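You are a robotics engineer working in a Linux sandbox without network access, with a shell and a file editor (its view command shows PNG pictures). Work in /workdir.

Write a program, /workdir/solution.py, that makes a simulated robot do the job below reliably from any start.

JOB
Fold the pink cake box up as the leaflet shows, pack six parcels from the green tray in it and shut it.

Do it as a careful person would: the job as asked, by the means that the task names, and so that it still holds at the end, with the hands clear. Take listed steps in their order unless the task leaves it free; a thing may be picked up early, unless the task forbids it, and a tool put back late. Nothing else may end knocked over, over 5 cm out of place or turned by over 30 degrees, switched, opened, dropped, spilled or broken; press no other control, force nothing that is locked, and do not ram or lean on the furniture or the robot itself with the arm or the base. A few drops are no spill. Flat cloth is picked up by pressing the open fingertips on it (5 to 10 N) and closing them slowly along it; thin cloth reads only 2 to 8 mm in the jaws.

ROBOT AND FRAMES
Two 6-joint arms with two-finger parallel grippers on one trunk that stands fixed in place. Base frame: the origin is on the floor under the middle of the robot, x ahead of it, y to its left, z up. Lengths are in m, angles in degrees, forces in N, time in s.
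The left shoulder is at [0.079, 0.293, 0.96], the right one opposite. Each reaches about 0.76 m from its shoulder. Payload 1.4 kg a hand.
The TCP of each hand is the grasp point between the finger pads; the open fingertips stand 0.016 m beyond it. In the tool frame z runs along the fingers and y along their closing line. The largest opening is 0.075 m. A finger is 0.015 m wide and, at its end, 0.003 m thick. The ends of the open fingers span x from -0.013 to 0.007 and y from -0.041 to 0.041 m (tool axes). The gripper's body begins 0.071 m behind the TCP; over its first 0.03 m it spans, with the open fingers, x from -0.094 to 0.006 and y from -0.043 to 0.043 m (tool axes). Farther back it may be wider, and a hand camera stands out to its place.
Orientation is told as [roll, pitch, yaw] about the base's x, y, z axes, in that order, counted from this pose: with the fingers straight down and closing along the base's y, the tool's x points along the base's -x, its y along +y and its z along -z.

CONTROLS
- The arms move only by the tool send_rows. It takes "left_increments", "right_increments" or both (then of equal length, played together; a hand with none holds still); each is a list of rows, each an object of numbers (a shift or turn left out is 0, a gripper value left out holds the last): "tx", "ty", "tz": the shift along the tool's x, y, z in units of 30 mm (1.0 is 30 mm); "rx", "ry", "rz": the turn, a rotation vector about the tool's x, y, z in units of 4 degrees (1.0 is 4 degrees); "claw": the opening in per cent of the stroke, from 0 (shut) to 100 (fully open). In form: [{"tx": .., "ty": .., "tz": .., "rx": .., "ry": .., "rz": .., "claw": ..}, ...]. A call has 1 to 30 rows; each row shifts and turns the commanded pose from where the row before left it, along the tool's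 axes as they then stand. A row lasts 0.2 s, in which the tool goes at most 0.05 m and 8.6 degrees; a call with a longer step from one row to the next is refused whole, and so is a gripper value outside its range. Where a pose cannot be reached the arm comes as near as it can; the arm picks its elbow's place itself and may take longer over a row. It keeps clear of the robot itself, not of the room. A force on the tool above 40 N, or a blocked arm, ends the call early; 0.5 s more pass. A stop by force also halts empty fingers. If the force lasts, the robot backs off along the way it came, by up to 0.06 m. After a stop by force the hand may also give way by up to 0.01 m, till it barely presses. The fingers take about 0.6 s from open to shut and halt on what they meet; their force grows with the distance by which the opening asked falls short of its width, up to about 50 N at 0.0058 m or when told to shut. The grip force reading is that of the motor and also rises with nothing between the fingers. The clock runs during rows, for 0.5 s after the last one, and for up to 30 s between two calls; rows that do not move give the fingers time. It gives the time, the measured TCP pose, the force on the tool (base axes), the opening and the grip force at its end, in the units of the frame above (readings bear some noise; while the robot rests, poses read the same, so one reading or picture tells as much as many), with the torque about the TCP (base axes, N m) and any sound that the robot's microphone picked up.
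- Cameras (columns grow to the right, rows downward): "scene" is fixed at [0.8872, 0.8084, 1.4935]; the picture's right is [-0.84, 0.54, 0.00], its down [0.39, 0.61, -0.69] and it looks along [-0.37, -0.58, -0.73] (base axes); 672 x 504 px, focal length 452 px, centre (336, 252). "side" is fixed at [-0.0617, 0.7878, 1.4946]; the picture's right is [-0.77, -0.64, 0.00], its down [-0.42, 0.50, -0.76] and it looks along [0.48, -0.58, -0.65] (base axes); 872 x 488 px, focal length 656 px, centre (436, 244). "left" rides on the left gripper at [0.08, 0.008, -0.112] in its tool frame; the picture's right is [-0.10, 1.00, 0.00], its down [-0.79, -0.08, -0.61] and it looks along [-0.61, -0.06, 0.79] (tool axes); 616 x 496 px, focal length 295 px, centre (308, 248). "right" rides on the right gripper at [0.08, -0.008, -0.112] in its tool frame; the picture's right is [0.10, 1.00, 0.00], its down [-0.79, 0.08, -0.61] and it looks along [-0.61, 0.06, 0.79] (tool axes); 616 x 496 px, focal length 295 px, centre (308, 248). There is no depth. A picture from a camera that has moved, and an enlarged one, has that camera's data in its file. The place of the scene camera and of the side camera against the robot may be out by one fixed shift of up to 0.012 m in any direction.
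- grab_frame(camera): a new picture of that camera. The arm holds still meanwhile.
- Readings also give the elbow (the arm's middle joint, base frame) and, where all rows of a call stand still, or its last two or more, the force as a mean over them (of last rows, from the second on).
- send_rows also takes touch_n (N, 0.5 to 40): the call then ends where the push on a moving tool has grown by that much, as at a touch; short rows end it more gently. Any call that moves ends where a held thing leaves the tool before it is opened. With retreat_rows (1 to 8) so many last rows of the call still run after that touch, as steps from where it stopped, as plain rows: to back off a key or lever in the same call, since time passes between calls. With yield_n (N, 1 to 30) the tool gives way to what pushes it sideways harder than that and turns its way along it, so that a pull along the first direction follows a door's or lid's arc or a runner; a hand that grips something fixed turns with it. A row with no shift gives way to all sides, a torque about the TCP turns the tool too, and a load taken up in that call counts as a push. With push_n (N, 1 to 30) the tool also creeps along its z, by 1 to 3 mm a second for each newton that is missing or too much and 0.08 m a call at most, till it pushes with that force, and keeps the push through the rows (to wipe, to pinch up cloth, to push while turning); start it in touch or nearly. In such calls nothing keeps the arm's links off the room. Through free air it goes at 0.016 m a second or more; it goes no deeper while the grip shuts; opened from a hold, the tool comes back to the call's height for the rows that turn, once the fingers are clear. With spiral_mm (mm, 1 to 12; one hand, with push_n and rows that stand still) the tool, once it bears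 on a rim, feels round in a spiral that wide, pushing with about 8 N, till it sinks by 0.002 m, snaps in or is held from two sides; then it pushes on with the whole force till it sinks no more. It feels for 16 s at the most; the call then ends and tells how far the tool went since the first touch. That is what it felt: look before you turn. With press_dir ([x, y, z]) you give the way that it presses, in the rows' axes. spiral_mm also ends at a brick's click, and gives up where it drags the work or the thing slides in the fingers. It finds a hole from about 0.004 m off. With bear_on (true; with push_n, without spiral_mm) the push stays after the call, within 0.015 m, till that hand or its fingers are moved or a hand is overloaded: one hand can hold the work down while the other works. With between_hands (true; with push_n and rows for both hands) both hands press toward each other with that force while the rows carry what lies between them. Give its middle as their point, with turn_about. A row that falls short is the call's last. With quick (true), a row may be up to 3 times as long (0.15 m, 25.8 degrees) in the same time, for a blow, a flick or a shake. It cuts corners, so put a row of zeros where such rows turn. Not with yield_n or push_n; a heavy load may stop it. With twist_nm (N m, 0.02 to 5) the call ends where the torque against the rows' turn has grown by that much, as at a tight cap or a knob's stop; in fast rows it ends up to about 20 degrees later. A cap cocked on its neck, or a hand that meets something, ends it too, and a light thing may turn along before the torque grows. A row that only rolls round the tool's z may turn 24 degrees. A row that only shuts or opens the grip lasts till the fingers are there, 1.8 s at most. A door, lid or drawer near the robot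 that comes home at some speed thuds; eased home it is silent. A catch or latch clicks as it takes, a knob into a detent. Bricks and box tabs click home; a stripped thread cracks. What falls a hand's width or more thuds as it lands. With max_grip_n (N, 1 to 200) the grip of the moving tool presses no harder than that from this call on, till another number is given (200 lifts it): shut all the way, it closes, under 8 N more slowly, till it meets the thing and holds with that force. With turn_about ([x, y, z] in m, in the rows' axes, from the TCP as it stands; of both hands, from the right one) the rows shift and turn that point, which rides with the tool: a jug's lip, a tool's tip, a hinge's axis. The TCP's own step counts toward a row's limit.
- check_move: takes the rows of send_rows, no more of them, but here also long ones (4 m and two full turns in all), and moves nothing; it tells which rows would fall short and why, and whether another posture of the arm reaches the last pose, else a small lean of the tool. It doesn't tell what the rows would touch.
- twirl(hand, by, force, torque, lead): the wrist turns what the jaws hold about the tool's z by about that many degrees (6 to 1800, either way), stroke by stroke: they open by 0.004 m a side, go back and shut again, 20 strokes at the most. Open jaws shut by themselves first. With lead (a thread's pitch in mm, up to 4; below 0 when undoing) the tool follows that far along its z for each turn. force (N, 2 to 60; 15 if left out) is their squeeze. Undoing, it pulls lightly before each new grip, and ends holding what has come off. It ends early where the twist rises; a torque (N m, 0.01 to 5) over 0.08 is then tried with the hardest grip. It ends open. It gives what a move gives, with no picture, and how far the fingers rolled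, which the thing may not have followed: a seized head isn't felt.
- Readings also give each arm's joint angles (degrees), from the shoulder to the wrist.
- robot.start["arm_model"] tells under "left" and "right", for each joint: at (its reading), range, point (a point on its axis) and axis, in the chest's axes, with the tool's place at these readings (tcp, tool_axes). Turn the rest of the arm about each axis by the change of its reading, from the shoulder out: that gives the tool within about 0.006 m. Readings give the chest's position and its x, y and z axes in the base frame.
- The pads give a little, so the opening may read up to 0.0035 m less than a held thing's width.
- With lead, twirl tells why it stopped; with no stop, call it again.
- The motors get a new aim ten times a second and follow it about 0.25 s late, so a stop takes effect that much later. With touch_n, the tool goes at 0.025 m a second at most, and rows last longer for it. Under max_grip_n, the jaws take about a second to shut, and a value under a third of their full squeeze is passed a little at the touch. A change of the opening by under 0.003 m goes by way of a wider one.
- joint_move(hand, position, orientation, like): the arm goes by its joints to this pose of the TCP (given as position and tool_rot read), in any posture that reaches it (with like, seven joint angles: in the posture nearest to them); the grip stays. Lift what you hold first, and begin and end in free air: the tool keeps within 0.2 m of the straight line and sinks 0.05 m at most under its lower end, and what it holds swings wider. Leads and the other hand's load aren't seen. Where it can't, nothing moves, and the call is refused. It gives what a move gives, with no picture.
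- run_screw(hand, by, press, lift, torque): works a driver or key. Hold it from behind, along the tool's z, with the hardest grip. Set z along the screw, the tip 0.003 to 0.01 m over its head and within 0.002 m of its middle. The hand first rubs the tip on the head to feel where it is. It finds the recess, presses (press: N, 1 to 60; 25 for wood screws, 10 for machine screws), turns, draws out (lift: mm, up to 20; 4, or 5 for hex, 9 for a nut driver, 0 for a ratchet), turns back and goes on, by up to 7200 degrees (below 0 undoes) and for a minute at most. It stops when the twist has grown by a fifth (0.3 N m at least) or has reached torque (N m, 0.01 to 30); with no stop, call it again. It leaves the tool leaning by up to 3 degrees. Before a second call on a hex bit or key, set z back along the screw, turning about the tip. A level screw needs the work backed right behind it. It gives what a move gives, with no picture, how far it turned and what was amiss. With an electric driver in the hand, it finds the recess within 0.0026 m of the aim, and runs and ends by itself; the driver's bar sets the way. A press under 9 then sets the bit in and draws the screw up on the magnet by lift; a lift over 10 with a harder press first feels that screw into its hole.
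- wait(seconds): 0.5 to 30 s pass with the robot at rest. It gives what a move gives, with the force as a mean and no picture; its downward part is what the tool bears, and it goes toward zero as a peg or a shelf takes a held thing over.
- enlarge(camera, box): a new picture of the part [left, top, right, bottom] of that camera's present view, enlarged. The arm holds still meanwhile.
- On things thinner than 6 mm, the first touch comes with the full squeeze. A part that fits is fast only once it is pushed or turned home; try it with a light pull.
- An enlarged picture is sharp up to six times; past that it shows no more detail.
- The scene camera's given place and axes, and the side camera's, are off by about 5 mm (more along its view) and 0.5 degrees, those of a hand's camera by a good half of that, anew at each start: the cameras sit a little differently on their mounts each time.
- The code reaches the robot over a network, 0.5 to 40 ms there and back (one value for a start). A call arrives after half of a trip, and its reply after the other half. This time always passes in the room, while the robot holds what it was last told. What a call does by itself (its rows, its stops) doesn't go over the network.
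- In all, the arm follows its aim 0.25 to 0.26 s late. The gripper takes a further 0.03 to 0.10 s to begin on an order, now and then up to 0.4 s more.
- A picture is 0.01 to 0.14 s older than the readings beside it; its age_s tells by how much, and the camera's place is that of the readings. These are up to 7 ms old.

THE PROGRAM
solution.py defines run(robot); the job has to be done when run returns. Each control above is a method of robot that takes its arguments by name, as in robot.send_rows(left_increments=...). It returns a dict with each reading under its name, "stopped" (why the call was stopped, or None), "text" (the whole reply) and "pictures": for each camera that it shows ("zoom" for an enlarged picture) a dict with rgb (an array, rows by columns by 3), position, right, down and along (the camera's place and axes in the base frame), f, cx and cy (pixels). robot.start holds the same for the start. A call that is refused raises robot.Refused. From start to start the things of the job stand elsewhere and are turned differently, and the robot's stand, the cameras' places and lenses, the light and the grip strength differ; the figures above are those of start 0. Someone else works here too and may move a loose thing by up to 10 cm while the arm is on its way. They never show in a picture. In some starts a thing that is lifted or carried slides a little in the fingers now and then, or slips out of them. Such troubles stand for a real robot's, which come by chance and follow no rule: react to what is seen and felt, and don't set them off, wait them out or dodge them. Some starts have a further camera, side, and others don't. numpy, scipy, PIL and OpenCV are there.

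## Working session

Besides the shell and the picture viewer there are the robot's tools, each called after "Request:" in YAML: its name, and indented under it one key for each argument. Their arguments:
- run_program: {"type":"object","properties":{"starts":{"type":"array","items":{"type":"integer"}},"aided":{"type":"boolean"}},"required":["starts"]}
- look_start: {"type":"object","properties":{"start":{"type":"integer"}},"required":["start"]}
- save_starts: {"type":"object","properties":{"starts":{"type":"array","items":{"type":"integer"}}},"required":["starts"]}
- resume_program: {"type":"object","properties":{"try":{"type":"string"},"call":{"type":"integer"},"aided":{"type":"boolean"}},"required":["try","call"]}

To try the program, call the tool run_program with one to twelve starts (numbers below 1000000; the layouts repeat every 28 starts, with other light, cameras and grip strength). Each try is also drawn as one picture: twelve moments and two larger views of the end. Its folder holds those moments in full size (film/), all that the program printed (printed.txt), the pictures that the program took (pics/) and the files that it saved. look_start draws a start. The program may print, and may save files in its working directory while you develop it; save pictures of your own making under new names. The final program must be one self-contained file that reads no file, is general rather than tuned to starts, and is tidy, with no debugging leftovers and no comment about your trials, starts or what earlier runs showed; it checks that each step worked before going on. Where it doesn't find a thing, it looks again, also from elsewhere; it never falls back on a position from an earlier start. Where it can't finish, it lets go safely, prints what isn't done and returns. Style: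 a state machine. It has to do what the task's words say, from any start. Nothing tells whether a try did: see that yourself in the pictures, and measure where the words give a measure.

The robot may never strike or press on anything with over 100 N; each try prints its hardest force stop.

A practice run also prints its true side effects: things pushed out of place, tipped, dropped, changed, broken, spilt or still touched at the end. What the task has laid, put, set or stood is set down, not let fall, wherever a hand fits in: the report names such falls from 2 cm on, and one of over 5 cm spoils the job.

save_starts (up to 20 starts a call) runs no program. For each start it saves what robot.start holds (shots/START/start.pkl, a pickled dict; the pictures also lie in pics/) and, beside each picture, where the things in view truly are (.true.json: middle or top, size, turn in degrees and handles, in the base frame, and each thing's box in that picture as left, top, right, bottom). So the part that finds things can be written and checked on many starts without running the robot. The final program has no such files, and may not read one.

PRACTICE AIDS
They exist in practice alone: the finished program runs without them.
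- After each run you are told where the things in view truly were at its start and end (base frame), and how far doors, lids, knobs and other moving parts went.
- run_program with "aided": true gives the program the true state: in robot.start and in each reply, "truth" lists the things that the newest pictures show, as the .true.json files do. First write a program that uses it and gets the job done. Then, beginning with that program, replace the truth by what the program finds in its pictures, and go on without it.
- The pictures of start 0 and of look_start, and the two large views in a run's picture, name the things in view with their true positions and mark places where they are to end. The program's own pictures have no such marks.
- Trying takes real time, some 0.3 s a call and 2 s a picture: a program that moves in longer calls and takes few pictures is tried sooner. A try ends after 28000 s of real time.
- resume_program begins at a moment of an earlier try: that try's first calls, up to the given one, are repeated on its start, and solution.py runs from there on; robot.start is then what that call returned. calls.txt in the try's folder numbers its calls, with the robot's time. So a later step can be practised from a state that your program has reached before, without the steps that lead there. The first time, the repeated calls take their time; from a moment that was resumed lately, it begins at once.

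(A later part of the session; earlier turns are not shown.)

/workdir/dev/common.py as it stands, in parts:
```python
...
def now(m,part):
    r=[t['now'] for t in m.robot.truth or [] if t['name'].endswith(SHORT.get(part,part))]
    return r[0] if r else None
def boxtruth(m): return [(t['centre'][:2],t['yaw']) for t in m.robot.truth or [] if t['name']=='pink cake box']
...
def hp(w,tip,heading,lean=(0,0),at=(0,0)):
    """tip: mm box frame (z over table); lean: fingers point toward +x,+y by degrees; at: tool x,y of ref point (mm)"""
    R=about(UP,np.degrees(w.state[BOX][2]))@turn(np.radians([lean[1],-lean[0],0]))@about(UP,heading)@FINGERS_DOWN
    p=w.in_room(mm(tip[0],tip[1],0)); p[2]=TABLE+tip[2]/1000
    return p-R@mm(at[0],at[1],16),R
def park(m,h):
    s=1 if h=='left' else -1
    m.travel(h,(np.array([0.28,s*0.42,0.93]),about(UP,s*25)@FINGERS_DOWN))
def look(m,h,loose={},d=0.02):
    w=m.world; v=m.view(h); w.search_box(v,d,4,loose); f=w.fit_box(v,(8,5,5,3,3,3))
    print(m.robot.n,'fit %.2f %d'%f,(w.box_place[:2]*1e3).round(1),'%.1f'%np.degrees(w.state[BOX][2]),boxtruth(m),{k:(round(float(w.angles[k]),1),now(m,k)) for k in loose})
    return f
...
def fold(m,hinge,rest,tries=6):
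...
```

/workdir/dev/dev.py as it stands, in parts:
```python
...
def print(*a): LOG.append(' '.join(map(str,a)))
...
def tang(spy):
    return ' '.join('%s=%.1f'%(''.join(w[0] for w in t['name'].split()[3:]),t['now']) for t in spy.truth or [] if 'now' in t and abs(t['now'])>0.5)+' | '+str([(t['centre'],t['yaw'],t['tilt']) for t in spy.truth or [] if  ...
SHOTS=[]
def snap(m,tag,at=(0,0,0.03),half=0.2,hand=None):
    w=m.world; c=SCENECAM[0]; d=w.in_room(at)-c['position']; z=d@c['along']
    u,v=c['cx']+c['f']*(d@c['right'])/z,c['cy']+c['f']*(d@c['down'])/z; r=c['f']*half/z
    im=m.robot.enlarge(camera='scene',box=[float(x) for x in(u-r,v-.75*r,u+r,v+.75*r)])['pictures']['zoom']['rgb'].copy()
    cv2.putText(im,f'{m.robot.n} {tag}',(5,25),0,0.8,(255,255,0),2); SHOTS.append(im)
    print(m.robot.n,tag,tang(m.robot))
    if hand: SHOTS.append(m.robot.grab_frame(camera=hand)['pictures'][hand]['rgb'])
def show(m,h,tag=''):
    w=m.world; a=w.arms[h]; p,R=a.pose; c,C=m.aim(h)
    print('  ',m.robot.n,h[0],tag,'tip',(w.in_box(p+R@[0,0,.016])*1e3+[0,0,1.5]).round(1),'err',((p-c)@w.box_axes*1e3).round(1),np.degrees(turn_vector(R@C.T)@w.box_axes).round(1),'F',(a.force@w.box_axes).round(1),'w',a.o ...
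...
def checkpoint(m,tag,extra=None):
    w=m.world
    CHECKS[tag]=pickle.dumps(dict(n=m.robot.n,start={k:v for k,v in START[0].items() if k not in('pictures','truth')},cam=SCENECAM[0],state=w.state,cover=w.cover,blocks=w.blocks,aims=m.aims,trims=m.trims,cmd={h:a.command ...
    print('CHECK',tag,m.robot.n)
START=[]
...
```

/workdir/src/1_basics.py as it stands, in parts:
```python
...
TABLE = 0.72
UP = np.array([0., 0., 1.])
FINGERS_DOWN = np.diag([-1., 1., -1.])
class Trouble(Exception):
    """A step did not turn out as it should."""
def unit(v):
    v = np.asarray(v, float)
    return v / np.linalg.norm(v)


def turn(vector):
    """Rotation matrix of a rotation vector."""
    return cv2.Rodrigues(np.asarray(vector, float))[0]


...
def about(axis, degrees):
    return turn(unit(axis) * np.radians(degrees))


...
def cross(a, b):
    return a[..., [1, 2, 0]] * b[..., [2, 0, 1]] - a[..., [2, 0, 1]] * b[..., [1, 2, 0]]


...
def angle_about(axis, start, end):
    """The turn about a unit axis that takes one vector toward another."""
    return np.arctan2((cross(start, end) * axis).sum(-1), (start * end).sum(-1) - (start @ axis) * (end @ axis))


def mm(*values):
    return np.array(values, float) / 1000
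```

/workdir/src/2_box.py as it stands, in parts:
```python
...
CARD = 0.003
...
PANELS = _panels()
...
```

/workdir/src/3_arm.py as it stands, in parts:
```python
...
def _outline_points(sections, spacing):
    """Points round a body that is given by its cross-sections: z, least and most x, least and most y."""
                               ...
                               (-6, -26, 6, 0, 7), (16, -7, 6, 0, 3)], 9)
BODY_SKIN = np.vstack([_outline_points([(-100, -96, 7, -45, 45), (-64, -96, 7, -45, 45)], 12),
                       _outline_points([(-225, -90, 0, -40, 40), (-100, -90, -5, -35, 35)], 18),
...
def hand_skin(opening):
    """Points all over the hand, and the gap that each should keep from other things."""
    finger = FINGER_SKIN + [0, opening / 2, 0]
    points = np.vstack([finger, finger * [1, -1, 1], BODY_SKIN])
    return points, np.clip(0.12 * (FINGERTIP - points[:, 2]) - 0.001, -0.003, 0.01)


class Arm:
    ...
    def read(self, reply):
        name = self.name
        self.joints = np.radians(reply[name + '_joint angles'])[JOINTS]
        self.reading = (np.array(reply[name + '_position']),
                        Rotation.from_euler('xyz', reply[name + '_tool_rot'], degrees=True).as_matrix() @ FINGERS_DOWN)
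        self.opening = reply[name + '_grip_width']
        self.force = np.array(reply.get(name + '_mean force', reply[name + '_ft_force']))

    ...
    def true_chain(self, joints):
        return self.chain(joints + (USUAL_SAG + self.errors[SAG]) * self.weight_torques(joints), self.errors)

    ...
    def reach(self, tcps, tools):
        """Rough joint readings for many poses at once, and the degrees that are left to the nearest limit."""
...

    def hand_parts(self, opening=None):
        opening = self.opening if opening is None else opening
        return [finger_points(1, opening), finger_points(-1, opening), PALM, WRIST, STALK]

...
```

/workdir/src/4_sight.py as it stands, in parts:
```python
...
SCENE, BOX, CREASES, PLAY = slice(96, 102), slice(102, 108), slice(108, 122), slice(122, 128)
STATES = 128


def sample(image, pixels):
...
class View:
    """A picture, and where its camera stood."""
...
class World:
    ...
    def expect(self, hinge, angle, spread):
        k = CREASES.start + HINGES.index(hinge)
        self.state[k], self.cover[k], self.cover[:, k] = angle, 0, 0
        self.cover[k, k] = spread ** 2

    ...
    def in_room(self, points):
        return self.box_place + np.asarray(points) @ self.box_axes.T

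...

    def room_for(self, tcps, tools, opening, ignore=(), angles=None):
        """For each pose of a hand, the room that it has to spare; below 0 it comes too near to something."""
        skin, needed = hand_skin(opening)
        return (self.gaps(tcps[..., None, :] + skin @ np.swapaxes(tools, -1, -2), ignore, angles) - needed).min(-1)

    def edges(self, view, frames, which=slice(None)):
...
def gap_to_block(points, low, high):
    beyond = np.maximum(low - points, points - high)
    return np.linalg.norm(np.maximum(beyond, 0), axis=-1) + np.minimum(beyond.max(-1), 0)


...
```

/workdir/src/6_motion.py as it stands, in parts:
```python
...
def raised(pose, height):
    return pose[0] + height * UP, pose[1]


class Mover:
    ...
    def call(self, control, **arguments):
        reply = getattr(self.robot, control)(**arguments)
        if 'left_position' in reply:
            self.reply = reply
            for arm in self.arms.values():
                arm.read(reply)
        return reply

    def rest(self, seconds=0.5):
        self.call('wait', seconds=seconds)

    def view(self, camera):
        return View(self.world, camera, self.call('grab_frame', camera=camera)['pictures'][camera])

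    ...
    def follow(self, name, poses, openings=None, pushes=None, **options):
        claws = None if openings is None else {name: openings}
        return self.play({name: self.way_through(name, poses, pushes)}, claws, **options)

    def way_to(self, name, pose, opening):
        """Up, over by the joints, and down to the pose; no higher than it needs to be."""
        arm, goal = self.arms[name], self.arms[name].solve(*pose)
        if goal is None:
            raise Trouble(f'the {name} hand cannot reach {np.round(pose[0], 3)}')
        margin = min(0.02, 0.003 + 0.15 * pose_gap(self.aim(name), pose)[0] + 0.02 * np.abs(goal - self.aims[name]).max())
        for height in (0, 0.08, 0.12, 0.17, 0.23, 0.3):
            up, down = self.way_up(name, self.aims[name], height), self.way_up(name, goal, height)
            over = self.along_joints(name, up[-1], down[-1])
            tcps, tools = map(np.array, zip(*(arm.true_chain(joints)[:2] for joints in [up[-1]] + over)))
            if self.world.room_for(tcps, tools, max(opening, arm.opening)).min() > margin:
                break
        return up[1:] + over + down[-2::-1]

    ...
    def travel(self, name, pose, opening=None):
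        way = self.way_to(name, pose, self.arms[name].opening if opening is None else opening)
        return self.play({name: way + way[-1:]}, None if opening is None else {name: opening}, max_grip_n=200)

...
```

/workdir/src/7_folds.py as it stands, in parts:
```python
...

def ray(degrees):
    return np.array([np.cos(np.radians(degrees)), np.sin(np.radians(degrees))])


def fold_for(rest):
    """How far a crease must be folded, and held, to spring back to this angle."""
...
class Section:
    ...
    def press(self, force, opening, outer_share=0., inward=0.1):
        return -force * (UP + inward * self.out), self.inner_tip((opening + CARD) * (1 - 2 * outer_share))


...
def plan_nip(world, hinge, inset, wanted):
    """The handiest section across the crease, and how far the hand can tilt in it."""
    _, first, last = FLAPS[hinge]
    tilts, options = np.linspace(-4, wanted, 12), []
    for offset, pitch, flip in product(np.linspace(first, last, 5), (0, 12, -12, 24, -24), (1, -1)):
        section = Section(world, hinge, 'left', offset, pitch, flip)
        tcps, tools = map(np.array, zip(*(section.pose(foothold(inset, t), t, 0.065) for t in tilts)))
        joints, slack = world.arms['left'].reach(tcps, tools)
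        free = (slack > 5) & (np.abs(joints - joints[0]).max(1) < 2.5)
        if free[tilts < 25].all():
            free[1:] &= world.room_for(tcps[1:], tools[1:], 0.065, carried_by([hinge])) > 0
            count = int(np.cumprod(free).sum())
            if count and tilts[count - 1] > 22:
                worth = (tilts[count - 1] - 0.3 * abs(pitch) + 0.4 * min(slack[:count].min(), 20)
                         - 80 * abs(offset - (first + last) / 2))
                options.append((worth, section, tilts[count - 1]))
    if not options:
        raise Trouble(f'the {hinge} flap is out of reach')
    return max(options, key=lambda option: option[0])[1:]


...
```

Request:
resume_program:
  try: "029_start18"
  call: 136
  aided: true

```text
start 18: the program ran to its end; ended at 291 s after 14 calls; force stops 0; side effects: cake box inner is still touched; picture: runs/031_start18/film.png
truly, at the start (base frame, m): pink cake box middle [0.433, 0.112, 0.721], turned 5.0 degrees; parcel middle [0.474, -0.32, 0.733], turned 89.0 degrees; pink cake box inside top [0.433, 0.114, 0.723], turned 5.0 degrees; parcel middle [0.481, -0.227, 0.733], turned 82.0 degrees; parcel middle [0.396, -0.315, 0.733], turned 84.0 degrees; parcel middle [0.403, -0.221, 0.733], turned 91.0 degrees; parcel middle [0.318, -0.309, 0.733], turned 88.0 degrees; parcel middle [0.325, -0.215, 0.733], turned 83.0 degrees; pink cake box left front ear middle [0.324, -0.01, 0.721], turned to -0.0 degrees (shut 90.0, open 0.0); pink cake box left side middle [0.315, 0.102, 0.721], turned to 0.0 degrees (shut 90.0, open 0.0); pink cake box front wall middle [0.443, 0.001, 0.721], turned to -0.0 degrees (shut 90.0, open 0.0); pink cake box wall top middle [0.445, -0.026, 0.721],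 turned to -0.0 degrees (shut 90.0, open 0.0); pink cake box inner wall middle [0.448, -0.054, 0.721], turned to -0.0 degrees (shut 90.0, open 0.0); pink cake box left back ear middle [0.305, 0.212, 0.721], turned to 0.0 degrees (shut 90.0, open 0.0); green tray middle [0.399, -0.268, 0.726], turned 86.0 degrees; pink cake box back wall middle [0.424, 0.223, 0.721], turned to -0.0 degrees (shut 90.0, open 0.0)
truly, at the end (base frame, m): pink cake box middle [0.401, 0.154, 0.722], turned 2.0 degrees; pink cake box inside top [0.401, 0.156, 0.723], turned 2.0 degrees; parcel middle [0.396, -0.315, 0.733], turned 84.0 degrees; parcel middle [0.403, -0.221, 0.733], turned 91.0 degrees; parcel middle [0.318, -0.309, 0.733], turned 88.0 degrees; parcel middle [0.325, -0.215, 0.733], turned 83.0 degrees; pink cake box inner wall middle [0.406, -0.012, 0.721], turned to 0.2 degrees (shut 90.0, open 0.0); pink cake box wall top middle [0.405, 0.015, 0.721], turned to 0.0 degrees (shut 90.0, open 0.0); pink cake box front wall middle [0.404, 0.043, 0.722], turned to -0.3 degrees (shut 90.0, open 0.0); pink cake box right front ear middle [0.504, 0.046, 0.746], turned to -5.9 degrees (shut 90.0, open 0.0); pink cake box left front ear middle [0.307, 0.039, 0.746], turned to 0.5 degrees (shut 90.0, open 0.0); pink cake box right side middle [0.497, 0.158, 0.746], turned to 84.6 degrees (shut 90.0, open 0.0); pink cake box left side middle [0.303, 0.151, 0.746], turned to 82.8 degrees (shut 90.0, open 0.0); green tray middle [0.399, -0.268, 0.726], turned 86.0 degrees; pink cake box back wall middle [0.397, 0.266, 0.722], turned to 0.0 degrees (shut 90.0, open 0.0); pink cake box right back ear middle [0.496, 0.269, 0.746], turned to -5.9 degrees (shut 90.0, open 0.0)
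truly, parts that move: pink cake box left front ear turns from 90 (shut) to 0 (open) degrees: -0 at the start, -12.4 to 0.6 on the way, 0.5 at the end; pink cake box left side turns from 90 (shut) to 0 (open) degrees: 0 at the start, 0 to 140.5 on the way, 82.8 at the end; pink cake box front wall turns from 90 (shut) to 0 (open) degrees: -0 at the start, -0.3 to 0.7 on the way, -0.3 at the end; pink cake box wall top turns from 90 (shut) to 0 (open) degrees: -0 at the start, -0.1 to 0.1 on the way, 0 at the end; pink cake box inner wall turns from 90 (shut) to 0 (open) degrees: -0 at the start, -0.1 to 0.2 on the way, 0.2 at the end; pink cake box left back ear turns from 90 (shut) to 0 (open) degrees: 0 at the start, -12.3 to 0.7 on the way, 0.6 at the end; pink cake box back wall turns from 90 (shut) to 0 (open) degrees: -0 at the start, -0 to 0.2 on the way, 0 at the end; pink cake box right side turns from 90 (shut) to 0 (open) degrees: 0.2 at the start, 0.2 to 142.7 on the way, 84.6 at the end
```

```bash
cd /workdir && W=400 ./p
```

```text
/workdir/runs/031_start18
   139 r  tip [  -1.9 -168.1    2. ] err [ 9.8 10.  11.5] [ 3.  -1.7 -0.1] F [-1.8 -4.9 19.9] w 0.0 39.3
heading 0
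left hand would fall short: row 14 (row 14: the arm would meet the other arm; short by 0.022 m and 0.0 degrees; no clear posture reaches the last pose from here; it does with the tool turned by [-11.0, 10.0, 0.0] degrees about the base axes)
heading 90
no ik
no ik
no ik
no ik
no ik
no ik
every row is in reach
heading -90
left hand would fall short: row 11, 12, 13, 14 (row 11: the arm would meet the other arm; short by 0.019 m and 0.0 degrees; no clear posture reaches the last pose from here)
lean
every row is in reach
   144 l 0 tip [-0.6  2.3 59. ] err [-0.6  2.1 -0.9] [ 0.8  0.2 -0.3] F [-3.7  1.4  0.7] w 0.0 37.7
   145 l -40 tip [  3.3 -40.9  59.5] err [ 3.2 -0.9 -0.5] [ 0.1 -0.5 -0.2] F [-2.9  1.1  1. ] w 0.0 37.4
   146 l -70 tip [  3.6 -70.7  59.8] err [ 3.5 -0.7 -0.2] [-0.1 -0.5 -0.6] F [-2.9  2.1  1.3] w 0.0 37.3
   147 l -100 tip [   4.3 -101.1   59.4] err [ 4.2 -1.  -0.5] [-0.4 -0.4 -0.5] F [-2.9  1.8  1.1] w 0.0 38.0
   148 l -120 tip [   3.6 -122.    60.3] err [ 3.6 -1.8  0.3] [-0.5 -0.3 -0.5] F [-3.   2.4  0.2] w 0.0 38.1
   149 l -140 tip [   3.1 -128.8   60.4] err [ 3.1 10.6  0.5] [ 2.2 -0.1 -0.9] F [-1.9  8.3  2.8] w 0.0 37.9
150 near rfe=-5.9 rs=84.6 ls=82.8 | [([0.401, 0.154, 0.722], 2.0, 0)]
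```

```bash
cd /workdir
python3 - <<'E'
s=open('src/3_arm.py').read()
s=s.replace('''    def hand_parts(self''','''    def blocks(self):
        """The hand and forearm as blocks: middle, axes and half size."""
        tcp, tool, points = self.true_chain(self.joints)[:3]
        half = 500 * self.opening
        corners = [((-28, -half - 7, -8), (6, half + 7, 16)), ((-55, -half - 14, -33), (6, half + 14, -8)),
                   ((-96, -half - 24, -66), (7, half + 24, -33)), ((-96, -62, -100), (7, 62, -64)),
                   ((-90, -42, -260), (0, 42, -100)), ((0, -22, -134), (100, 22, -96))]
        blocks = [(tcp + tool @ (mm(*low) + mm(*high)) / 2, tool, (mm(*high) - mm(*low)) / 2) for low, high in corners]
        for start, end in zip(points[2:5], points[3:6]):
            axes = np.linalg.qr(np.column_stack([end - start, UP, [1, 2, 3]]))[0]
            blocks.append(((start + end) / 2, axes, np.array([np.linalg.norm(end - start) / 2, 0, 0]) + 0.045))
        return blocks

    def hand_parts(self''')
s=s.replace("_outline_points([(-100, -96, 7, -45, 45), (-64, -96, 7, -45, 45)], 12)","_outline_points([(-100, -96, 7, -55, 55), (-64, -96, 7, -55, 55)], 12)")
open('src/3_arm.py','w').write(s)
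s=open('src/4_sight.py').read()
s=s.replace('''    def room_for(self, tcps, tools, opening, ignore=(), angles=None):
        """For each pose of a hand, the room that it has to spare; below 0 it comes too near to something."""
        skin, needed = hand_skin(opening)
        return (self.gaps(tcps[..., None, :] + skin @ np.swapaxes(tools, -1, -2), ignore, angles) - needed).min(-1)
''','''    def room_for(self, hand, tcps, tools, opening, ignore=(), angles=None):
        """For each pose of a hand, the room that it has to spare; below 0 it comes too near to something."""
        skin, needed = hand_skin(opening)
        points = tcps[..., None, :] + skin @ np.swapaxes(tools, -1, -2)
        gaps = self.gaps(points, ignore, angles)
        for place, axes, half in self.arms[OTHER[hand]].blocks():
            if np.linalg.norm(tcps - place, axis=-1).min() < 0.3 + np.linalg.norm(half):
                gaps = np.minimum(gaps, gap_to_block((points - place) @ axes, -half, half) - 0.008)
        return (gaps - needed).min(-1)
''').replace("STATES = 128\n","STATES = 128\nOTHER = {'left': 'right', 'right': 'left'}\n")
open('src/4_sight.py','w').write(s)
s=open('src/6_motion.py').read()
s=s.replace("room_for(tcps,","room_for(name, tcps,")
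s+='''

TIP = mm(0, 0, 16)


def stances(lean=(0, 0), spread=(0, 12, 24, 36), headings=range(-180, 180, 20)):
    """Ways to hold a hand, each with its departure from the wanted lean (degrees toward x and y)."""
    for size in spread:
        for direction in range(0, 360, 45 if size else 360):
            x, y = np.add(lean, size * ray(direction))
            for heading in headings:
                yield size, turn(np.radians([y, -x, 0])) @ about(UP, heading) @ FINGERS_DOWN


def handiest(world, hand, motions, opening, ignore=(), angles=None, room=0.012):
    """Of these motions (cost, TCPs, tool axes and whatever else), the one that suits the arm best, or None."""
    arm, motions = world.arms[hand], list(motions)
    costs, tcps, tools = (np.array(column) for column in list(zip(*motions))[:3])
    joints, slack = arm.reach(tcps, tools)
    slack = np.where(np.abs(np.diff(joints, axis=1, prepend=joints[:, :1])).max((1, 2)) < 1.5, slack.min(1), -1)
    worths = np.minimum(slack, 22) - costs - 1.5 * np.abs(joints[:, 0] - arm.joints).max(1)
    best, chosen = -np.inf, None
    for k in np.argsort(-worths):
        if worths[k] <= best:
            break
        if slack[k] > 4:
            spare = world.room_for(hand, tcps[k], tools[k], opening, ignore, angles).min()
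            if spare > 0 and (worth := worths[k] - 1500 * max(room - spare, 0)) > best:
                best, chosen = worth, motions[k]
    return chosen
'''
open('src/6_motion.py','w').write(s)
s=open('src/1_basics.py').read()
s+='''

def ray(degrees):
    return np.array([np.cos(np.radians(degrees)), np.sin(np.radians(degrees))])
'''
open('src/1_basics.py','w').write(s)
s=open('src/7_folds.py').read()
s=s.replace('''def ray(degrees):
    return np.array([np.cos(np.radians(degrees)), np.sin(np.radians(degrees))])


''','').replace("world.room_for(tcps","world.room_for('left', tcps")
s+='''

# ---------------------------------------------------------------- folding with both hands
def pin(mover, hand, spot, force, lean):
    """Hold the card down with shut fingers at this place in the room."""
    spot = np.array([*spot[:2], TABLE + CARD])
    motion = handiest(mover.world, hand, ((0.5 * cost, [spot + 0.001 * UP - tool @ TIP], [tool]) for cost, tool in stances(lean)),
                      0, room=0)
    if motion is None:
        raise Trouble(f'the {hand} hand cannot hold the box down')
    pose = spot - motion[2][0] @ TIP, motion[2][0]
    mover.travel(hand, raised(pose, 0.015), 0.)
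    mover.follow(hand, [raised(pose, 0.007), raised(pose, 0.002)] + [pose] * 3, None,
                 [(-part * force * UP, TIP) for part in (0, 0, 0.2, 0.6, 1)])
    return pose


def unpin(mover, hand, pose, force):
    mover.follow(hand, [pose] * 2 + [raised(pose, height) for height in (0.005, 0.02, 0.04)], None,
                 [(-part * force * UP, TIP) for part in (0.5, 0)])


def against_panel(frame, spot, tool, depth):
    """The TCP at which shut fingers, reaching this deep past its top, touch a standing panel's outside at a spot."""
    (fold, shift), skin = frame, hand_skin(0)[0] @ tool.T
    skin = skin[skin[:, 2] < skin[:, 2].min() + depth]
    across = unit(cross(fold[:, 2], UP))
    return (fold @ spot + shift - fold[:, 2] * (CARD / 2 + (skin @ fold[:, 2]).max())
            - across * (skin @ across).mean() - UP * (skin[:, 2].min() + depth))


def sweep_ear(mover, ear, goal):
    """Push an ear round with the left hand's shut fingers, while the right hand holds the box."""
    world, arm = mover.world, mover.arms['left']
    _, hinge, out, outline = PANELS[ear]
    spot = hinge + 0.034 * out + [outline[np.abs(outline[:, 0]).argmax(), 0], 0, 0]
    start = world.angles[ear]

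    def frame(angle):
        return world.frames({**world.angles, ear: angle})[ear]

    frames = [frame(angle) for angle in np.linspace(start - 18, goal, 5)]
    motion = handiest(world, 'left', ((0.4 * cost, [against_panel(f, spot, tool, 0.018) for f in frames], [tool] * 5)
                                      for cost, tool in stances(spread=(0, 12, 24), headings=range(-180, 180, 30))), 0, [ear])
    if motion is None:
        raise Trouble(f'the {ear} is out of reach')
    tool = motion[2][0]

    def poses(*angles):
        return [(against_panel(frame(angle), spot, tool, 0.018), tool) for angle in angles]

    mover.travel('left', raised(poses(start - 18)[0], 0.03), 0.)
    angles = np.r_[np.arange(start - 18, goal, 11), goal]
    mover.follow('left', [raised(poses(start - 18)[0], height) for height in (0.02, 0.01)] + poses(*angles), None,
                 [(np.zeros(3), TIP)] * 4 + [(2 * frame(angle)[0][:, 2], TIP) for angle in angles[2:]])
    short = np.degrees((poses(goal)[0][0] - arm.pose[0]) @ frame(goal)[0][:, 2] / 0.034)
    print('  ',ear,'heading',np.degrees(np.arctan2(-tool[1,0],-tool[0,0])).round(),tool[:,2].round(2),'short %.1f'%short,now(mover,ear))
    mover.follow('left', poses(goal + np.clip(short, -5, 15)) * 8, None, [(2 * frame(goal)[0][:, 2], TIP)])
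    print('   short %.1f'%np.degrees((poses(goal)[0][0] - arm.pose[0]) @ frame(goal)[0][:, 2] / 0.034),now(mover,ear),arm.force)
    back = poses(*np.linspace(goal - 14, 70, 5))
    mover.follow('left', back + [raised(back[-1], height) for height in (0.015, 0.04)])
    world.expect(ear, 0.6 * goal - 4, 6)
'''
open('src/7_folds.py','w').write(s)
s=open('dev/common.py').read()
s=s.replace('''def look(m,h,loose={},d=0.02):
    w=m.world; v=m.view(h);''','''LOOKS=[]
def keep(m,h,pic,**k):
    w=m.world; LOOKS.append(dict(n=m.robot.n,cam=h,pic=pic,state=w.state.copy(),cover=w.cover.astype('f4'),reply={k:v for k,v in m.reply.items() if k not in('pictures','truth')},truth=m.robot.truth,**k))
    pickle.dump(({k:v for k,v in START[0].items() if k not in('pictures','truth')},LOOKS),open('looks.pkl','wb'))
def picture(m,h,**k):
    pic=m.call('grab_frame',camera=h)['pictures'][h]; keep(m,h,pic,**k); return View(m.world,h,pic)
def look(m,h,loose={},d=0.02):
    w=m.world; v=picture(m,h,loose=loose,d=d);''')
open('dev/common.py','w').write(s)
E
cat > dev/e11.py <<'E'
def experiment(m,extra):
    w=m.world
    p=pin(m,'right',w.in_room(mm(0,-168,0)),10,(10,40)); show(m,'right')
    for ear in ('near front ear','far front ear','far back ear','near back ear'):
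        w.expect(ear,-3,3); t0=time.time(); sweep_ear(m,ear,140); print(now(m,ear),boxtruth(m),m.reply['time'],time.time()-t0)
    unpin(m,'right',p,10); park(m,'right')
    for tip,hd in (((0,0,120),0),((0,-60,90),90),((0,60,90),-90),((-60,0,90),0)):
        try: m.travel('left',hp(w,tip,hd))
        except Trouble as e: print(e); continue
        m.rest(); SHOTS.append(picture(m,'left').rgb); print(tang(m.robot))
    checkpoint(m,'ears'); snap(m,'ears')
E
./b e11 029_start18 far
```

```text
resume call 136
```

Request:
resume_program:
  try: "029_start18"
  call: 136
  aided: true

```text
start 18: the program ran to its end; ended at 346 s after 31 calls; force stops 0; side effects: none; picture: runs/032_start18/film.png
truly, at the start (base frame, m): pink cake box middle [0.433, 0.112, 0.721], turned 5.0 degrees; parcel middle [0.474, -0.32, 0.733], turned 89.0 degrees; pink cake box inside top [0.433, 0.114, 0.723], turned 5.0 degrees; parcel middle [0.481, -0.227, 0.733], turned 82.0 degrees; parcel middle [0.396, -0.315, 0.733], turned 84.0 degrees; parcel middle [0.403, -0.221, 0.733], turned 91.0 degrees; parcel middle [0.318, -0.309, 0.733], turned 88.0 degrees; parcel middle [0.325, -0.215, 0.733], turned 83.0 degrees; pink cake box left front ear middle [0.324, -0.01, 0.721], turned to -0.0 degrees (shut 90.0, open 0.0); pink cake box left side middle [0.315, 0.102, 0.721], turned to 0.0 degrees (shut 90.0, open 0.0); pink cake box front wall middle [0.443, 0.001, 0.721], turned to -0.0 degrees (shut 90.0, open 0.0); pink cake box wall top middle [0.445, -0.026, 0.721], turned to -0.0 degrees (shut 90.0, open 0.0); pink cake box inner wall middle [0.448, -0.054, 0.721], turned to -0.0 degrees (shut 90.0, open 0.0); pink cake box left back ear middle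 [0.305, 0.212, 0.721], turned to 0.0 degrees (shut 90.0, open 0.0); green tray middle [0.399, -0.268, 0.726], turned 86.0 degrees; pink cake box back wall middle [0.424, 0.223, 0.721], turned to -0.0 degrees (shut 90.0, open 0.0)
truly, at the end (base frame, m): pink cake box middle [0.424, 0.155, 0.722], turned -4.0 degrees; parcel middle [0.474, -0.32, 0.733], turned 89.0 degrees; pink cake box inside top [0.424, 0.157, 0.723], turned -4.0 degrees; parcel middle [0.481, -0.227, 0.733], turned 82.0 degrees; parcel middle [0.396, -0.315, 0.733], turned 84.0 degrees; parcel middle [0.403, -0.221, 0.733], turned 91.0 degrees; parcel middle [0.318, -0.309, 0.733], turned 88.0 degrees; parcel middle [0.325, -0.215, 0.733], turned 83.0 degrees; pink cake box left side middle [0.327, 0.161, 0.746], turned to 83.7 degrees (shut 90.0, open 0.0); pink cake box left front ear middle [0.322, 0.049, 0.747], turned to 6.1 degrees (shut 90.0, open 0.0); pink cake box left back ear middle [0.335, 0.272, 0.746], turned to 1.1 degrees (shut 90.0, open 0.0); pink cake box front wall middle [0.416, 0.044, 0.722], turned to -0.7 degrees (shut 90.0, open 0.0); pink cake box back wall middle [0.431, 0.266, 0.721], turned to 0.2 degrees (shut 90.0, open 0.0); pink cake box wall top middle [0.414, 0.016, 0.722], turned to 0.1 degrees (shut 90.0, open 0.0); pink cake box right side middle [0.52, 0.148, 0.746], turned to 84.6 degrees (shut 90.0, open 0.0); pink cake box inner wall middle [0.413, -0.011, 0.721], turned to 0.4 degrees (shut 90.0, open 0.0)
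truly, parts that move: pink cake box left front ear turns from 90 (shut) to 0 (open) degrees: -0 at the start, -0 to 6.4 on the way, 6.1 at the end; pink cake box left side turns from 90 (shut) to 0 (open) degrees: 0 at the start, 0 to 95 on the way, 83.7 at the end; pink cake box front wall turns from 90 (shut) to 0 (open) degrees: -0 at the start, -0.9 to 0.7 on the way, -0.7 at the end; pink cake box wall top turns from 90 (shut) to 0 (open) degrees: -0 at the start, -0.1 to 0.3 on the way, 0.1 at the end; pink cake box inner wall turns from 90 (shut) to 0 (open) degrees: -0 at the start, -0.1 to 0.5 on the way, 0.4 at the end; pink cake box left back ear turns from 90 (shut) to 0 (open) degrees: 0 at the start, 0 to 1.1 on the way, 1.1 at the end; pink cake box back wall turns from 90 (shut) to 0 (open) degrees: -0 at the start, -1 to 0.2 on the way, 0.2 at the end; pink cake box right side turns from 90 (shut) to 0 (open) degrees: 84.6 at the start, 84.2 to 84.7 on the way, 84.6 at the end
```

```bash
cd /workdir && W=400 ./p
```

```text
/workdir/runs/032_start18
   138 r  tip [  -2.3 -171.2    0.2] err [ 1.6  8.9 10.8] [ 2.9  0.4 -0. ] F [-1.   0.   8.4] w 0.0 38.1
   near front ear heading -122.0 [-0.   -0.41 -0.91] short -14.5 6.4
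   short -12.0 6.4 [-2.95  0.95  0.38]
5.2 [([0.435, 0.159], -7.0)] 290.3 24.96247935295105
   far front ear heading -0.0 [-0.   -0.41 -0.91] short -7.0 -5.1
   short -3.2 -5.1 [ 1.34 -0.15 -1.84]
-5.1 [([0.435, 0.159], -7.0)] 306.6 22.65687394142151
   far back ear heading -0.0 [ 0.  0. -1.] short -14.3 -7.8
   short -10.7 -7.8 [ 3.04 -0.46 -0.41]
-7.8 [([0.435, 0.159], -7.0)] 317.9 13.33442211151123
   near back ear heading 31.0 [-0.21  0.   -0.98] short 8.0 0.7
   short -0.7 0.7 [ 0.52 10.13  2.64]
1.1 [([0.424, 0.155], -4.0)] 329.0 16.616671085357666
ls=83.7 rs=84.6 lfe=6.1 fw=-0.7 lbe=1.1 rfe=-5.1 | [([0.424, 0.155, 0.722], -4.0, 0)]
the left hand cannot reach [0.4  0.1  0.83]
lbe=1.1 ls=83.7 rs=84.6 rbe=-7.8 lfe=6.1 fw=-0.7 | [([0.424, 0.155, 0.722], -4.0, 0)]
ls=83.7 lfe=6.1 lbe=1.1 fw=-0.7 rs=84.6 | [([0.424, 0.155, 0.722], -4.0, 0)]
CHECK ears 166
167 ears ls=83.7 lfe=6.1 lbe=1.1 fw=-0.7 rs=84.6 | [([0.424, 0.155, 0.722], -4.0, 0)]
```

```bash
cd /workdir && cat > dev/e11.py <<'E'
def experiment(m,extra):
    w=m.world
    p=pin(m,'right',w.in_room(mm(0,-168,0)),26,(10,40)); show(m,'right')
    f0=m.follow
    def f(name,poses,openings=None,pushes=None,**o):
        if name=='left' and len(poses)>12:
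            for k in range(0,len(poses),3):
                f0(name,poses[k:k+3],None,pushes[k:k+3]); show(m,'left',tang(m.robot))
                if k in(3,6): snap(m,'k',(-.09,-.1,.03),.12)
        else: f0(name,poses,openings,pushes,**o)
    m.follow=f
    for ear in ('near front ear',):
        w.expect(ear,0,3); t0=time.time(); sweep_ear(m,ear,140); print(now(m,ear),boxtruth(m),m.reply['time'],time.time()-t0)
E
./b e11 029_start18 far
```

```text
resume call 136
```

Request:
resume_program:
  try: "029_start18"
  call: 136
  aided: true

```text
start 18: the program ran to its end; ended at 293 s after 13 calls; force stops 0; side effects: cake box inner is still touched; picture: runs/033_start18/film.png
truly, at the start (base frame, m): pink cake box middle [0.433, 0.112, 0.721], turned 5.0 degrees; parcel middle [0.474, -0.32, 0.733], turned 89.0 degrees; pink cake box inside top [0.433, 0.114, 0.723], turned 5.0 degrees; parcel middle [0.481, -0.227, 0.733], turned 82.0 degrees; parcel middle [0.396, -0.315, 0.733], turned 84.0 degrees; parcel middle [0.403, -0.221, 0.733], turned 91.0 degrees; parcel middle [0.318, -0.309, 0.733], turned 88.0 degrees; parcel middle [0.325, -0.215, 0.733], turned 83.0 degrees; pink cake box left front ear middle [0.324, -0.01, 0.721], turned to -0.0 degrees (shut 90.0, open 0.0); pink cake box left side middle [0.315, 0.102, 0.721], turned to 0.0 degrees (shut 90.0, open 0.0); pink cake box front wall middle [0.443, 0.001, 0.721], turned to -0.0 degrees (shut 90.0, open 0.0); pink cake box wall top middle [0.445, -0.026, 0.721], turned to -0.0 degrees (shut 90.0, open 0.0); pink cake box inner wall middle [0.448, -0.054, 0.721], turned to -0.0 degrees (shut 90.0, open 0.0); pink cake box left back ear middle [0.305, 0.212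, 0.721], turned to 0.0 degrees (shut 90.0, open 0.0); green tray middle [0.399, -0.268, 0.726], turned 86.0 degrees; pink cake box back wall middle [0.424, 0.223, 0.721], turned to -0.0 degrees (shut 90.0, open 0.0)
truly, at the end (base frame, m): pink cake box middle [0.42, 0.162, 0.722], turned -4.0 degrees; parcel middle [0.474, -0.32, 0.733], turned 89.0 degrees; pink cake box inside top [0.42, 0.163, 0.724], turned -4.0 degrees; parcel middle [0.481, -0.227, 0.733], turned 82.0 degrees; parcel middle [0.396, -0.315, 0.733], turned 84.0 degrees; parcel middle [0.403, -0.221, 0.733], turned 91.0 degrees; parcel middle [0.318, -0.309, 0.733], turned 88.0 degrees; parcel middle [0.325, -0.215, 0.733], turned 83.0 degrees; pink cake box inner wall middle [0.409, -0.005, 0.721], turned to 0.7 degrees (shut 90.0, open 0.0); pink cake box wall top middle [0.411, 0.023, 0.721], turned to 0.6 degrees (shut 90.0, open 0.0); pink cake box left front ear middle [0.321, 0.056, 0.748], turned to 10.7 degrees (shut 90.0, open 0.0); pink cake box front wall middle [0.412, 0.051, 0.722], turned to -1.7 degrees (shut 90.0, open 0.0); pink cake box right front ear middle [0.512, 0.043, 0.747], turned to -5.9 degrees (shut 90.0, open 0.0); pink cake box left side middle [0.323, 0.168, 0.747], turned to 83.8 degrees (shut 90.0, open 0.0); pink cake box right side middle [0.516, 0.156, 0.747], turned to 84.5 degrees (shut 90.0, open 0.0); pink cake box left back ear middle [0.33, 0.279, 0.746], turned to 0.4 degrees (shut 90.0, open 0.0)
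truly, parts that move: pink cake box left front ear turns from 90 (shut) to 0 (open) degrees: -0 at the start, -0 to 29.8 on the way, 10.7 at the end; pink cake box left side turns from 90 (shut) to 0 (open) degrees: 0 at the start, 0 to 108.9 on the way, 83.8 at the end; pink cake box front wall turns from 90 (shut) to 0 (open) degrees: -0 at the start, -7.9 to 0.3 on the way, -1.7 at the end; pink cake box wall top turns from 90 (shut) to 0 (open) degrees: -0 at the start, -0.1 to 3.1 on the way, 0.6 at the end; pink cake box inner wall turns from 90 (shut) to 0 (open) degrees: -0 at the start, -0.1 to 3.6 on the way, 0.7 at the end; pink cake box left back ear turns from 90 (shut) to 0 (open) degrees: 0 at the start, 0 to 0.6 on the way, 0.4 at the end; pink cake box back wall turns from 90 (shut) to 0 (open) degrees: -0 at the start, -0 to -0 on the way, 0 at the end; pink cake box right side turns from 90 (shut) to 0 (open) degrees: 84.6 at the start, 84.5 to 84.6 on the way, 84.5 at the end
```

```bash
cd /workdir && W=400 ./p
```

```text
/workdir/runs/033_start18
   138 r  tip [  -6.1 -172.    -3.2] err [ 5.  28.4 26.9] [ 9.6  0.7 -0.1] F [-0.  -0.9 24.2] w 0.0 38.0
   140 l ls=82.8 rfe=-5.9 rs=84.6 lbe=0.6 | [([0.401, 0.154, 0.722], 2.0, 0)] tip [-117.6 -112.8   29.8] err [ 0.6  1.7 -0.5] [1.2 0.2 1. ] F [-0.7  0.6  2.1] w 0.0 38.1
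   141 l lfe=9.5 ls=92.2 rfe=-5.9 rs=84.6 lbe=0.6 | [([0.401, 0.154, 0.722], 2.0, 0)] tip [ -96.1 -122.5   32.9] err [ 0.3 -1.1 -1.4] [-0.   0.6  1. ] F [-3.5  1.   0.8] w 0.0 37.8
142 k lfe=9.5 ls=92.3 rfe=-5.9 rs=84.6 lbe=0.6 | [([0.401, 0.154, 0.722], 2.0, 0)]
   143 l iw=1.5 lfe=19.0 wt=0.8 fw=-3.0 ls=102.9 rfe=-5.9 rs=84.6 lbe=0.6 | [([0.401, 0.154, 0.723], 2.0, 1)] tip [ -81.7 -119.2   34.7] err [-1.6 -5.7 -0.8] [-1.   1.   0.5] F [-4.8 -0.3 -0.1] w 0.0 39.0
144 k iw=1.5 lfe=19.0 wt=0.8 fw=-3.0 ls=102.9 rfe=-5.9 rs=84.6 lbe=0.6 | [([0.401, 0.154, 0.723], 2.0, 1)]
   145 l iw=3.6 lfe=25.0 wt=2.5 fw=-7.8 ls=108.9 rfe=-5.9 rs=84.6 | [([0.403, 0.155, 0.724], 1.0, 2)] tip [ -74.  -114.3   36.9] err [ -3.7 -16.1   1.1] [-4.   1.9 -0.7] F [-5.3 -4.3 -0.6] w 0.0 38.8
   146 l iw=3.0 lfe=26.4 wt=3.1 fw=-7.9 ls=108.3 rfe=-5.9 rs=84.5 | [([0.415, 0.16, 0.724], -2.0, 2)] tip [ -69.7 -101.6   38.4] err [ -0.  -24.    2.9] [-5.6  1.2 -1.5] F [-1.2 -8.8 -0.9] w 0.0 39.2
   147 l iw=2.2 lfe=29.8 wt=2.2 fw=-5.6 ls=102.4 rfe=-5.9 rs=84.5 | [([0.418, 0.161, 0.723], -3.0, 1)] tip [-76.6 -86.9  39.8] err [  2.  -25.7   5.2] [-6.1  0.4 -1.9] F [-1.9 -8.4  1. ] w 0.0 38.8
   near front ear heading -122.0 [-0.   -0.41 -0.91] short 15.3 29.8
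   short -8.2 10.4 [ 0.74 -6.77 -0.15]
10.7 [([0.42, 0.162], -4.0)] 293.2 19.906036615371704
```

View /workdir/pics/shots0.png

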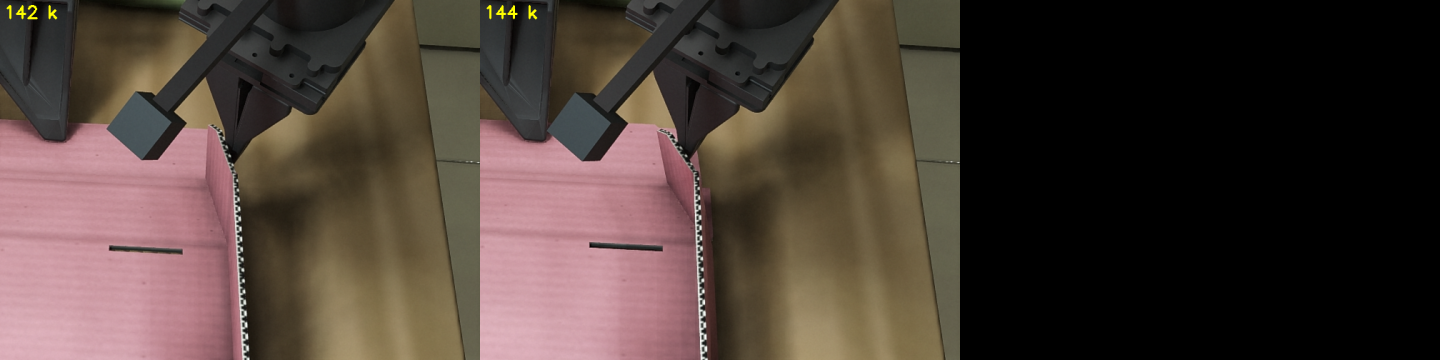

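```bash
cd /workdir
python3 - <<'E'
s=open('src/7_folds.py').read()
a=s.index("def against_panel(")
s=s[:a]+'''def poking(spot, push, heading):
    """The pose in which only the very tip of the shut fingers touches a standing panel, at this spot."""
    upright = about(UP, heading) @ FINGERS_DOWN
    ahead, aside = push @ upright[:, :2]
    lean = np.arctan(0.87 * max(0, -ahead) + 0.21 * abs(aside)) + np.radians(7)
    tool = turn(lean * unit(cross(push, UP))) @ upright
    return spot - push * (0.0055 * abs(ahead) + 0.003 * abs(aside)) + 0.005 * np.sin(lean) * UP - tool @ TIP, tool


def sweep_ear(mover, ear, goal):
    """Push an ear round with the left hand's shut fingers, low down so that its wall stays upright."""
    world, arm, reach = mover.world, mover.arms['left'], 0.044
    _, hinge, out, outline = PANELS[ear]
    side, first = np.sign(outline[0, 0]), world.angles[ear] - 14
    spot = hinge + reach * out + [0.1 * side, 0, -CARD / 2]

    def contact(angle):
        fold, shift = world.frames({**world.angles, ear: angle})[ear]
        return np.r_[(fold @ spot + shift)[:2], max((fold @ spot + shift)[2] + 0.003, TABLE + 0.009)], unit(fold[:, 2] * [1, 1, 0])

    def poses(contacts, heading, follow):
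        return [poking(point, push, heading + follow * np.degrees(angle_about(UP, middle, push))) for point, push in contacts]

    middle, samples = contact(70)[1], [contact(angle) for angle in np.linspace(first, goal, 6)]
    motions = []
    for heading, follow in product(range(-180, 180, 15), (0, 0.35, 0.7)):
        tcps, tools = map(np.array, zip(*poses(samples, heading, follow)))
        motions.append((0.3 * np.degrees(np.arccos(-tools[:, 2, 2])).max() + 3 * follow, tcps, tools, heading, follow))
    motion = handiest(world, 'left', motions, 0, [ear], room=0.005)
    if motion is None:
        raise Trouble(f'the {ear} is out of reach')
    style = motion[3:]
    contacts = [contact(angle) for angle in np.linspace(first, goal, int((goal - first) / 8))]
    way = poses(contacts, *style)
    mover.travel('left', raised(way[0], 0.05), 0.)
    mover.follow('left', [raised(way[0], height) for height in (0.03, 0.015, 0.005)] + way, None,
                 [(np.zeros(3), TIP)] * 5 + [(min(k + 1.5, 5) * push, TIP) for k, (_, push) in enumerate(contacts[2:])])
    push = contacts[-1][1]
    short = np.degrees((way[-1][0] - arm.pose[0]) @ push / reach)
    print('  ',ear,style,way[-1][1][:,2].round(2),'short %.1f'%short,now(mover,ear),now(mover,PANELS[ear][0]),arm.force)
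    mover.follow('left', poses([contact(goal + np.clip(short, -5, 15))], *style) * 8, None, [(5 * push, TIP)])
    print('   short %.1f'%np.degrees((way[-1][0] - arm.pose[0]) @ push / reach),now(mover,ear),arm.force)
    back = poses([contact(angle) for angle in np.linspace(goal - 10, 66, 6)], *style)
    mover.follow('left', back + [raised(back[-1], height) for height in (0.01, 0.035, 0.06)])
    world.expect(ear, 0.6 * goal - 4, 6)
'''
open('src/7_folds.py','w').write(s)
E
cat > dev/e11.py <<'E'
def experiment(m,extra):
    w=m.world
    for y,ears in ((-30,('far back ear','near back ear')),(-168,('near front ear','far front ear'))):
        m.travel('left',hp(w,(0,190,90),0),0.)
        p=pin(m,'right',w.in_room(mm(0,y,0)),26,(10,35)); show(m,'right')
        for ear in ears:
            w.expect(ear,-3,3); t0=time.process_time(); sweep_ear(m,ear,140); print(now(m,ear),boxtruth(m),m.reply['time'],time.process_time()-t0)
        unpin(m,'right',p,26)
    park(m,'right')
    for tip,hd in (((0,0,120),0),((0,-60,90),-90),((0,60,90),70),((-60,0,90),0)):
        try: m.travel('left',hp(w,tip,hd))
        except Trouble as e: print(e); continue
        m.rest(); SHOTS.append(picture(m,'left').rgb); print(tang(m.robot))
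    checkpoint(m,'ears'); snap(m,'ears')
E
./b e11 029_start18 far
```

```text
resume call 136
```

Request:
resume_program:
  try: "029_start18"
  call: 136
  aided: true

```text
start 18: the program ran to its end; ended at 295 s after 7 calls; force stops 0; side effects: cake box is still touched; picture: runs/034_start18/film.png
truly, at the start (base frame, m): pink cake box middle [0.433, 0.112, 0.721], turned 5.0 degrees; parcel middle [0.474, -0.32, 0.733], turned 89.0 degrees; pink cake box inside top [0.433, 0.114, 0.723], turned 5.0 degrees; parcel middle [0.481, -0.227, 0.733], turned 82.0 degrees; parcel middle [0.396, -0.315, 0.733], turned 84.0 degrees; parcel middle [0.403, -0.221, 0.733], turned 91.0 degrees; parcel middle [0.318, -0.309, 0.733], turned 88.0 degrees; parcel middle [0.325, -0.215, 0.733], turned 83.0 degrees; pink cake box left front ear middle [0.324, -0.01, 0.721], turned to -0.0 degrees (shut 90.0, open 0.0); pink cake box left side middle [0.315, 0.102, 0.721], turned to 0.0 degrees (shut 90.0, open 0.0); pink cake box front wall middle [0.443, 0.001, 0.721], turned to -0.0 degrees (shut 90.0, open 0.0); pink cake box wall top middle [0.445, -0.026, 0.721], turned to -0.0 degrees (shut 90.0, open 0.0); pink cake box inner wall middle [0.448, -0.054, 0.721], turned to -0.0 degrees (shut 90.0, open 0.0); pink cake box left back ear middle [0.305, 0.212, 0.721], turned to 0.0 degrees (shut 90.0, open 0.0); green tray middle [0.399, -0.268, 0.726], turned 86.0 degrees; pink cake box back wall middle [0.424, 0.223, 0.721], turned to -0.0 degrees (shut 90.0, open 0.0)
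truly, at the end (base frame, m): pink cake box middle [0.401, 0.155, 0.721], turned 2.0 degrees; parcel middle [0.474, -0.32, 0.733], turned 89.0 degrees; pink cake box inside top [0.401, 0.156, 0.723], turned 2.0 degrees; parcel middle [0.481, -0.227, 0.733], turned 82.0 degrees; parcel middle [0.396, -0.315, 0.733], turned 84.0 degrees; parcel middle [0.403, -0.221, 0.733], turned 91.0 degrees; parcel middle [0.318, -0.309, 0.733], turned 88.0 degrees; parcel middle [0.325, -0.215, 0.733], turned 83.0 degrees; pink cake box right back ear middle [0.472, 0.243, 0.752], turned to 85.5 degrees (shut 90.0, open 0.0); pink cake box front wall middle [0.405, 0.043, 0.722], turned to 0.3 degrees (shut 90.0, open 0.0); pink cake box wall top middle [0.406, 0.016, 0.722], turned to -0.1 degrees (shut 90.0, open 0.0); pink cake box back wall middle [0.397, 0.266, 0.721], turned to 0.0 degrees (shut 90.0, open 0.0); pink cake box right side middle [0.501, 0.158, 0.745], turned to 75.4 degrees (shut 90.0, open 0.0); pink cake box left side middle [0.303, 0.151, 0.746], turned to 82.8 degrees (shut 90.0, open 0.0); pink cake box left front ear middle [0.307, 0.039, 0.746], turned to 0.5 degrees (shut 90.0, open 0.0); pink cake box right front ear middle [0.508, 0.046, 0.744], turned to -5.9 degrees (shut 90.0, open 0.0)
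truly, parts that move: pink cake box left front ear turns from 90 (shut) to 0 (open) degrees: -0 at the start, -0 to 0.5 on the way, 0.5 at the end; pink cake box left side turns from 90 (shut) to 0 (open) degrees: 0 at the start, 0 to 82.8 on the way, 82.8 at the end; pink cake box front wall turns from 90 (shut) to 0 (open) degrees: -0 at the start, -0 to 0.3 on the way, 0.3 at the end; pink cake box wall top turns from 90 (shut) to 0 (open) degrees: -0 at the start, -0.1 to -0 on the way, -0.1 at the end; pink cake box inner wall turns from 90 (shut) to 0 (open) degrees: -0 at the start, -0.1 to -0 on the way, -0.1 at the end; pink cake box left back ear turns from 90 (shut) to 0 (open) degrees: 0 at the start, 0 to 0.6 on the way, 0.6 at the end; pink cake box back wall turns from 90 (shut) to 0 (open) degrees: -0 at the start, -0 to -0 on the way, 0 at the end; pink cake box right side turns from 90 (shut) to 0 (open) degrees: 84.6 at the start, 75.4 to 84.6 on the way, 75.4 at the end
```

```bash
cd /workdir && W=400 ./p
```

```text
/workdir/runs/034_start18
   139 r  tip [ -5.9 -36.2  -4.8] err [ 7.6 33.  33.2] [10.1  0.3  0.1] F [-0.1 -3.4 26.9] w 0.0 39.2
   far back ear (15, 0.35) [ 0.38 -0.29 -0.88] short -6.3 143.9 79.7 [ 0.6  0.5 -2. ]
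   short -16.2 156.1 [-3.28 -0.27  1.72]
85.5 [([0.401, 0.155], 2.0)] 295.0 0.196397123
    try: experiment(m,extra)
  File "solution.py", line 1226, in experiment
    w.expect(ear,-3,3); t0=time.process_time(); sweep_ear(m,ear,140); print(now(m,ear),boxtruth(m),m.reply['time'],time.process_time()-t0)
  File "solution.py", line 1095, in sweep_ear
    raise Trouble(f'the {ear} is out of reach')
<run_path>.Trouble: the near back ear is out of reach
```

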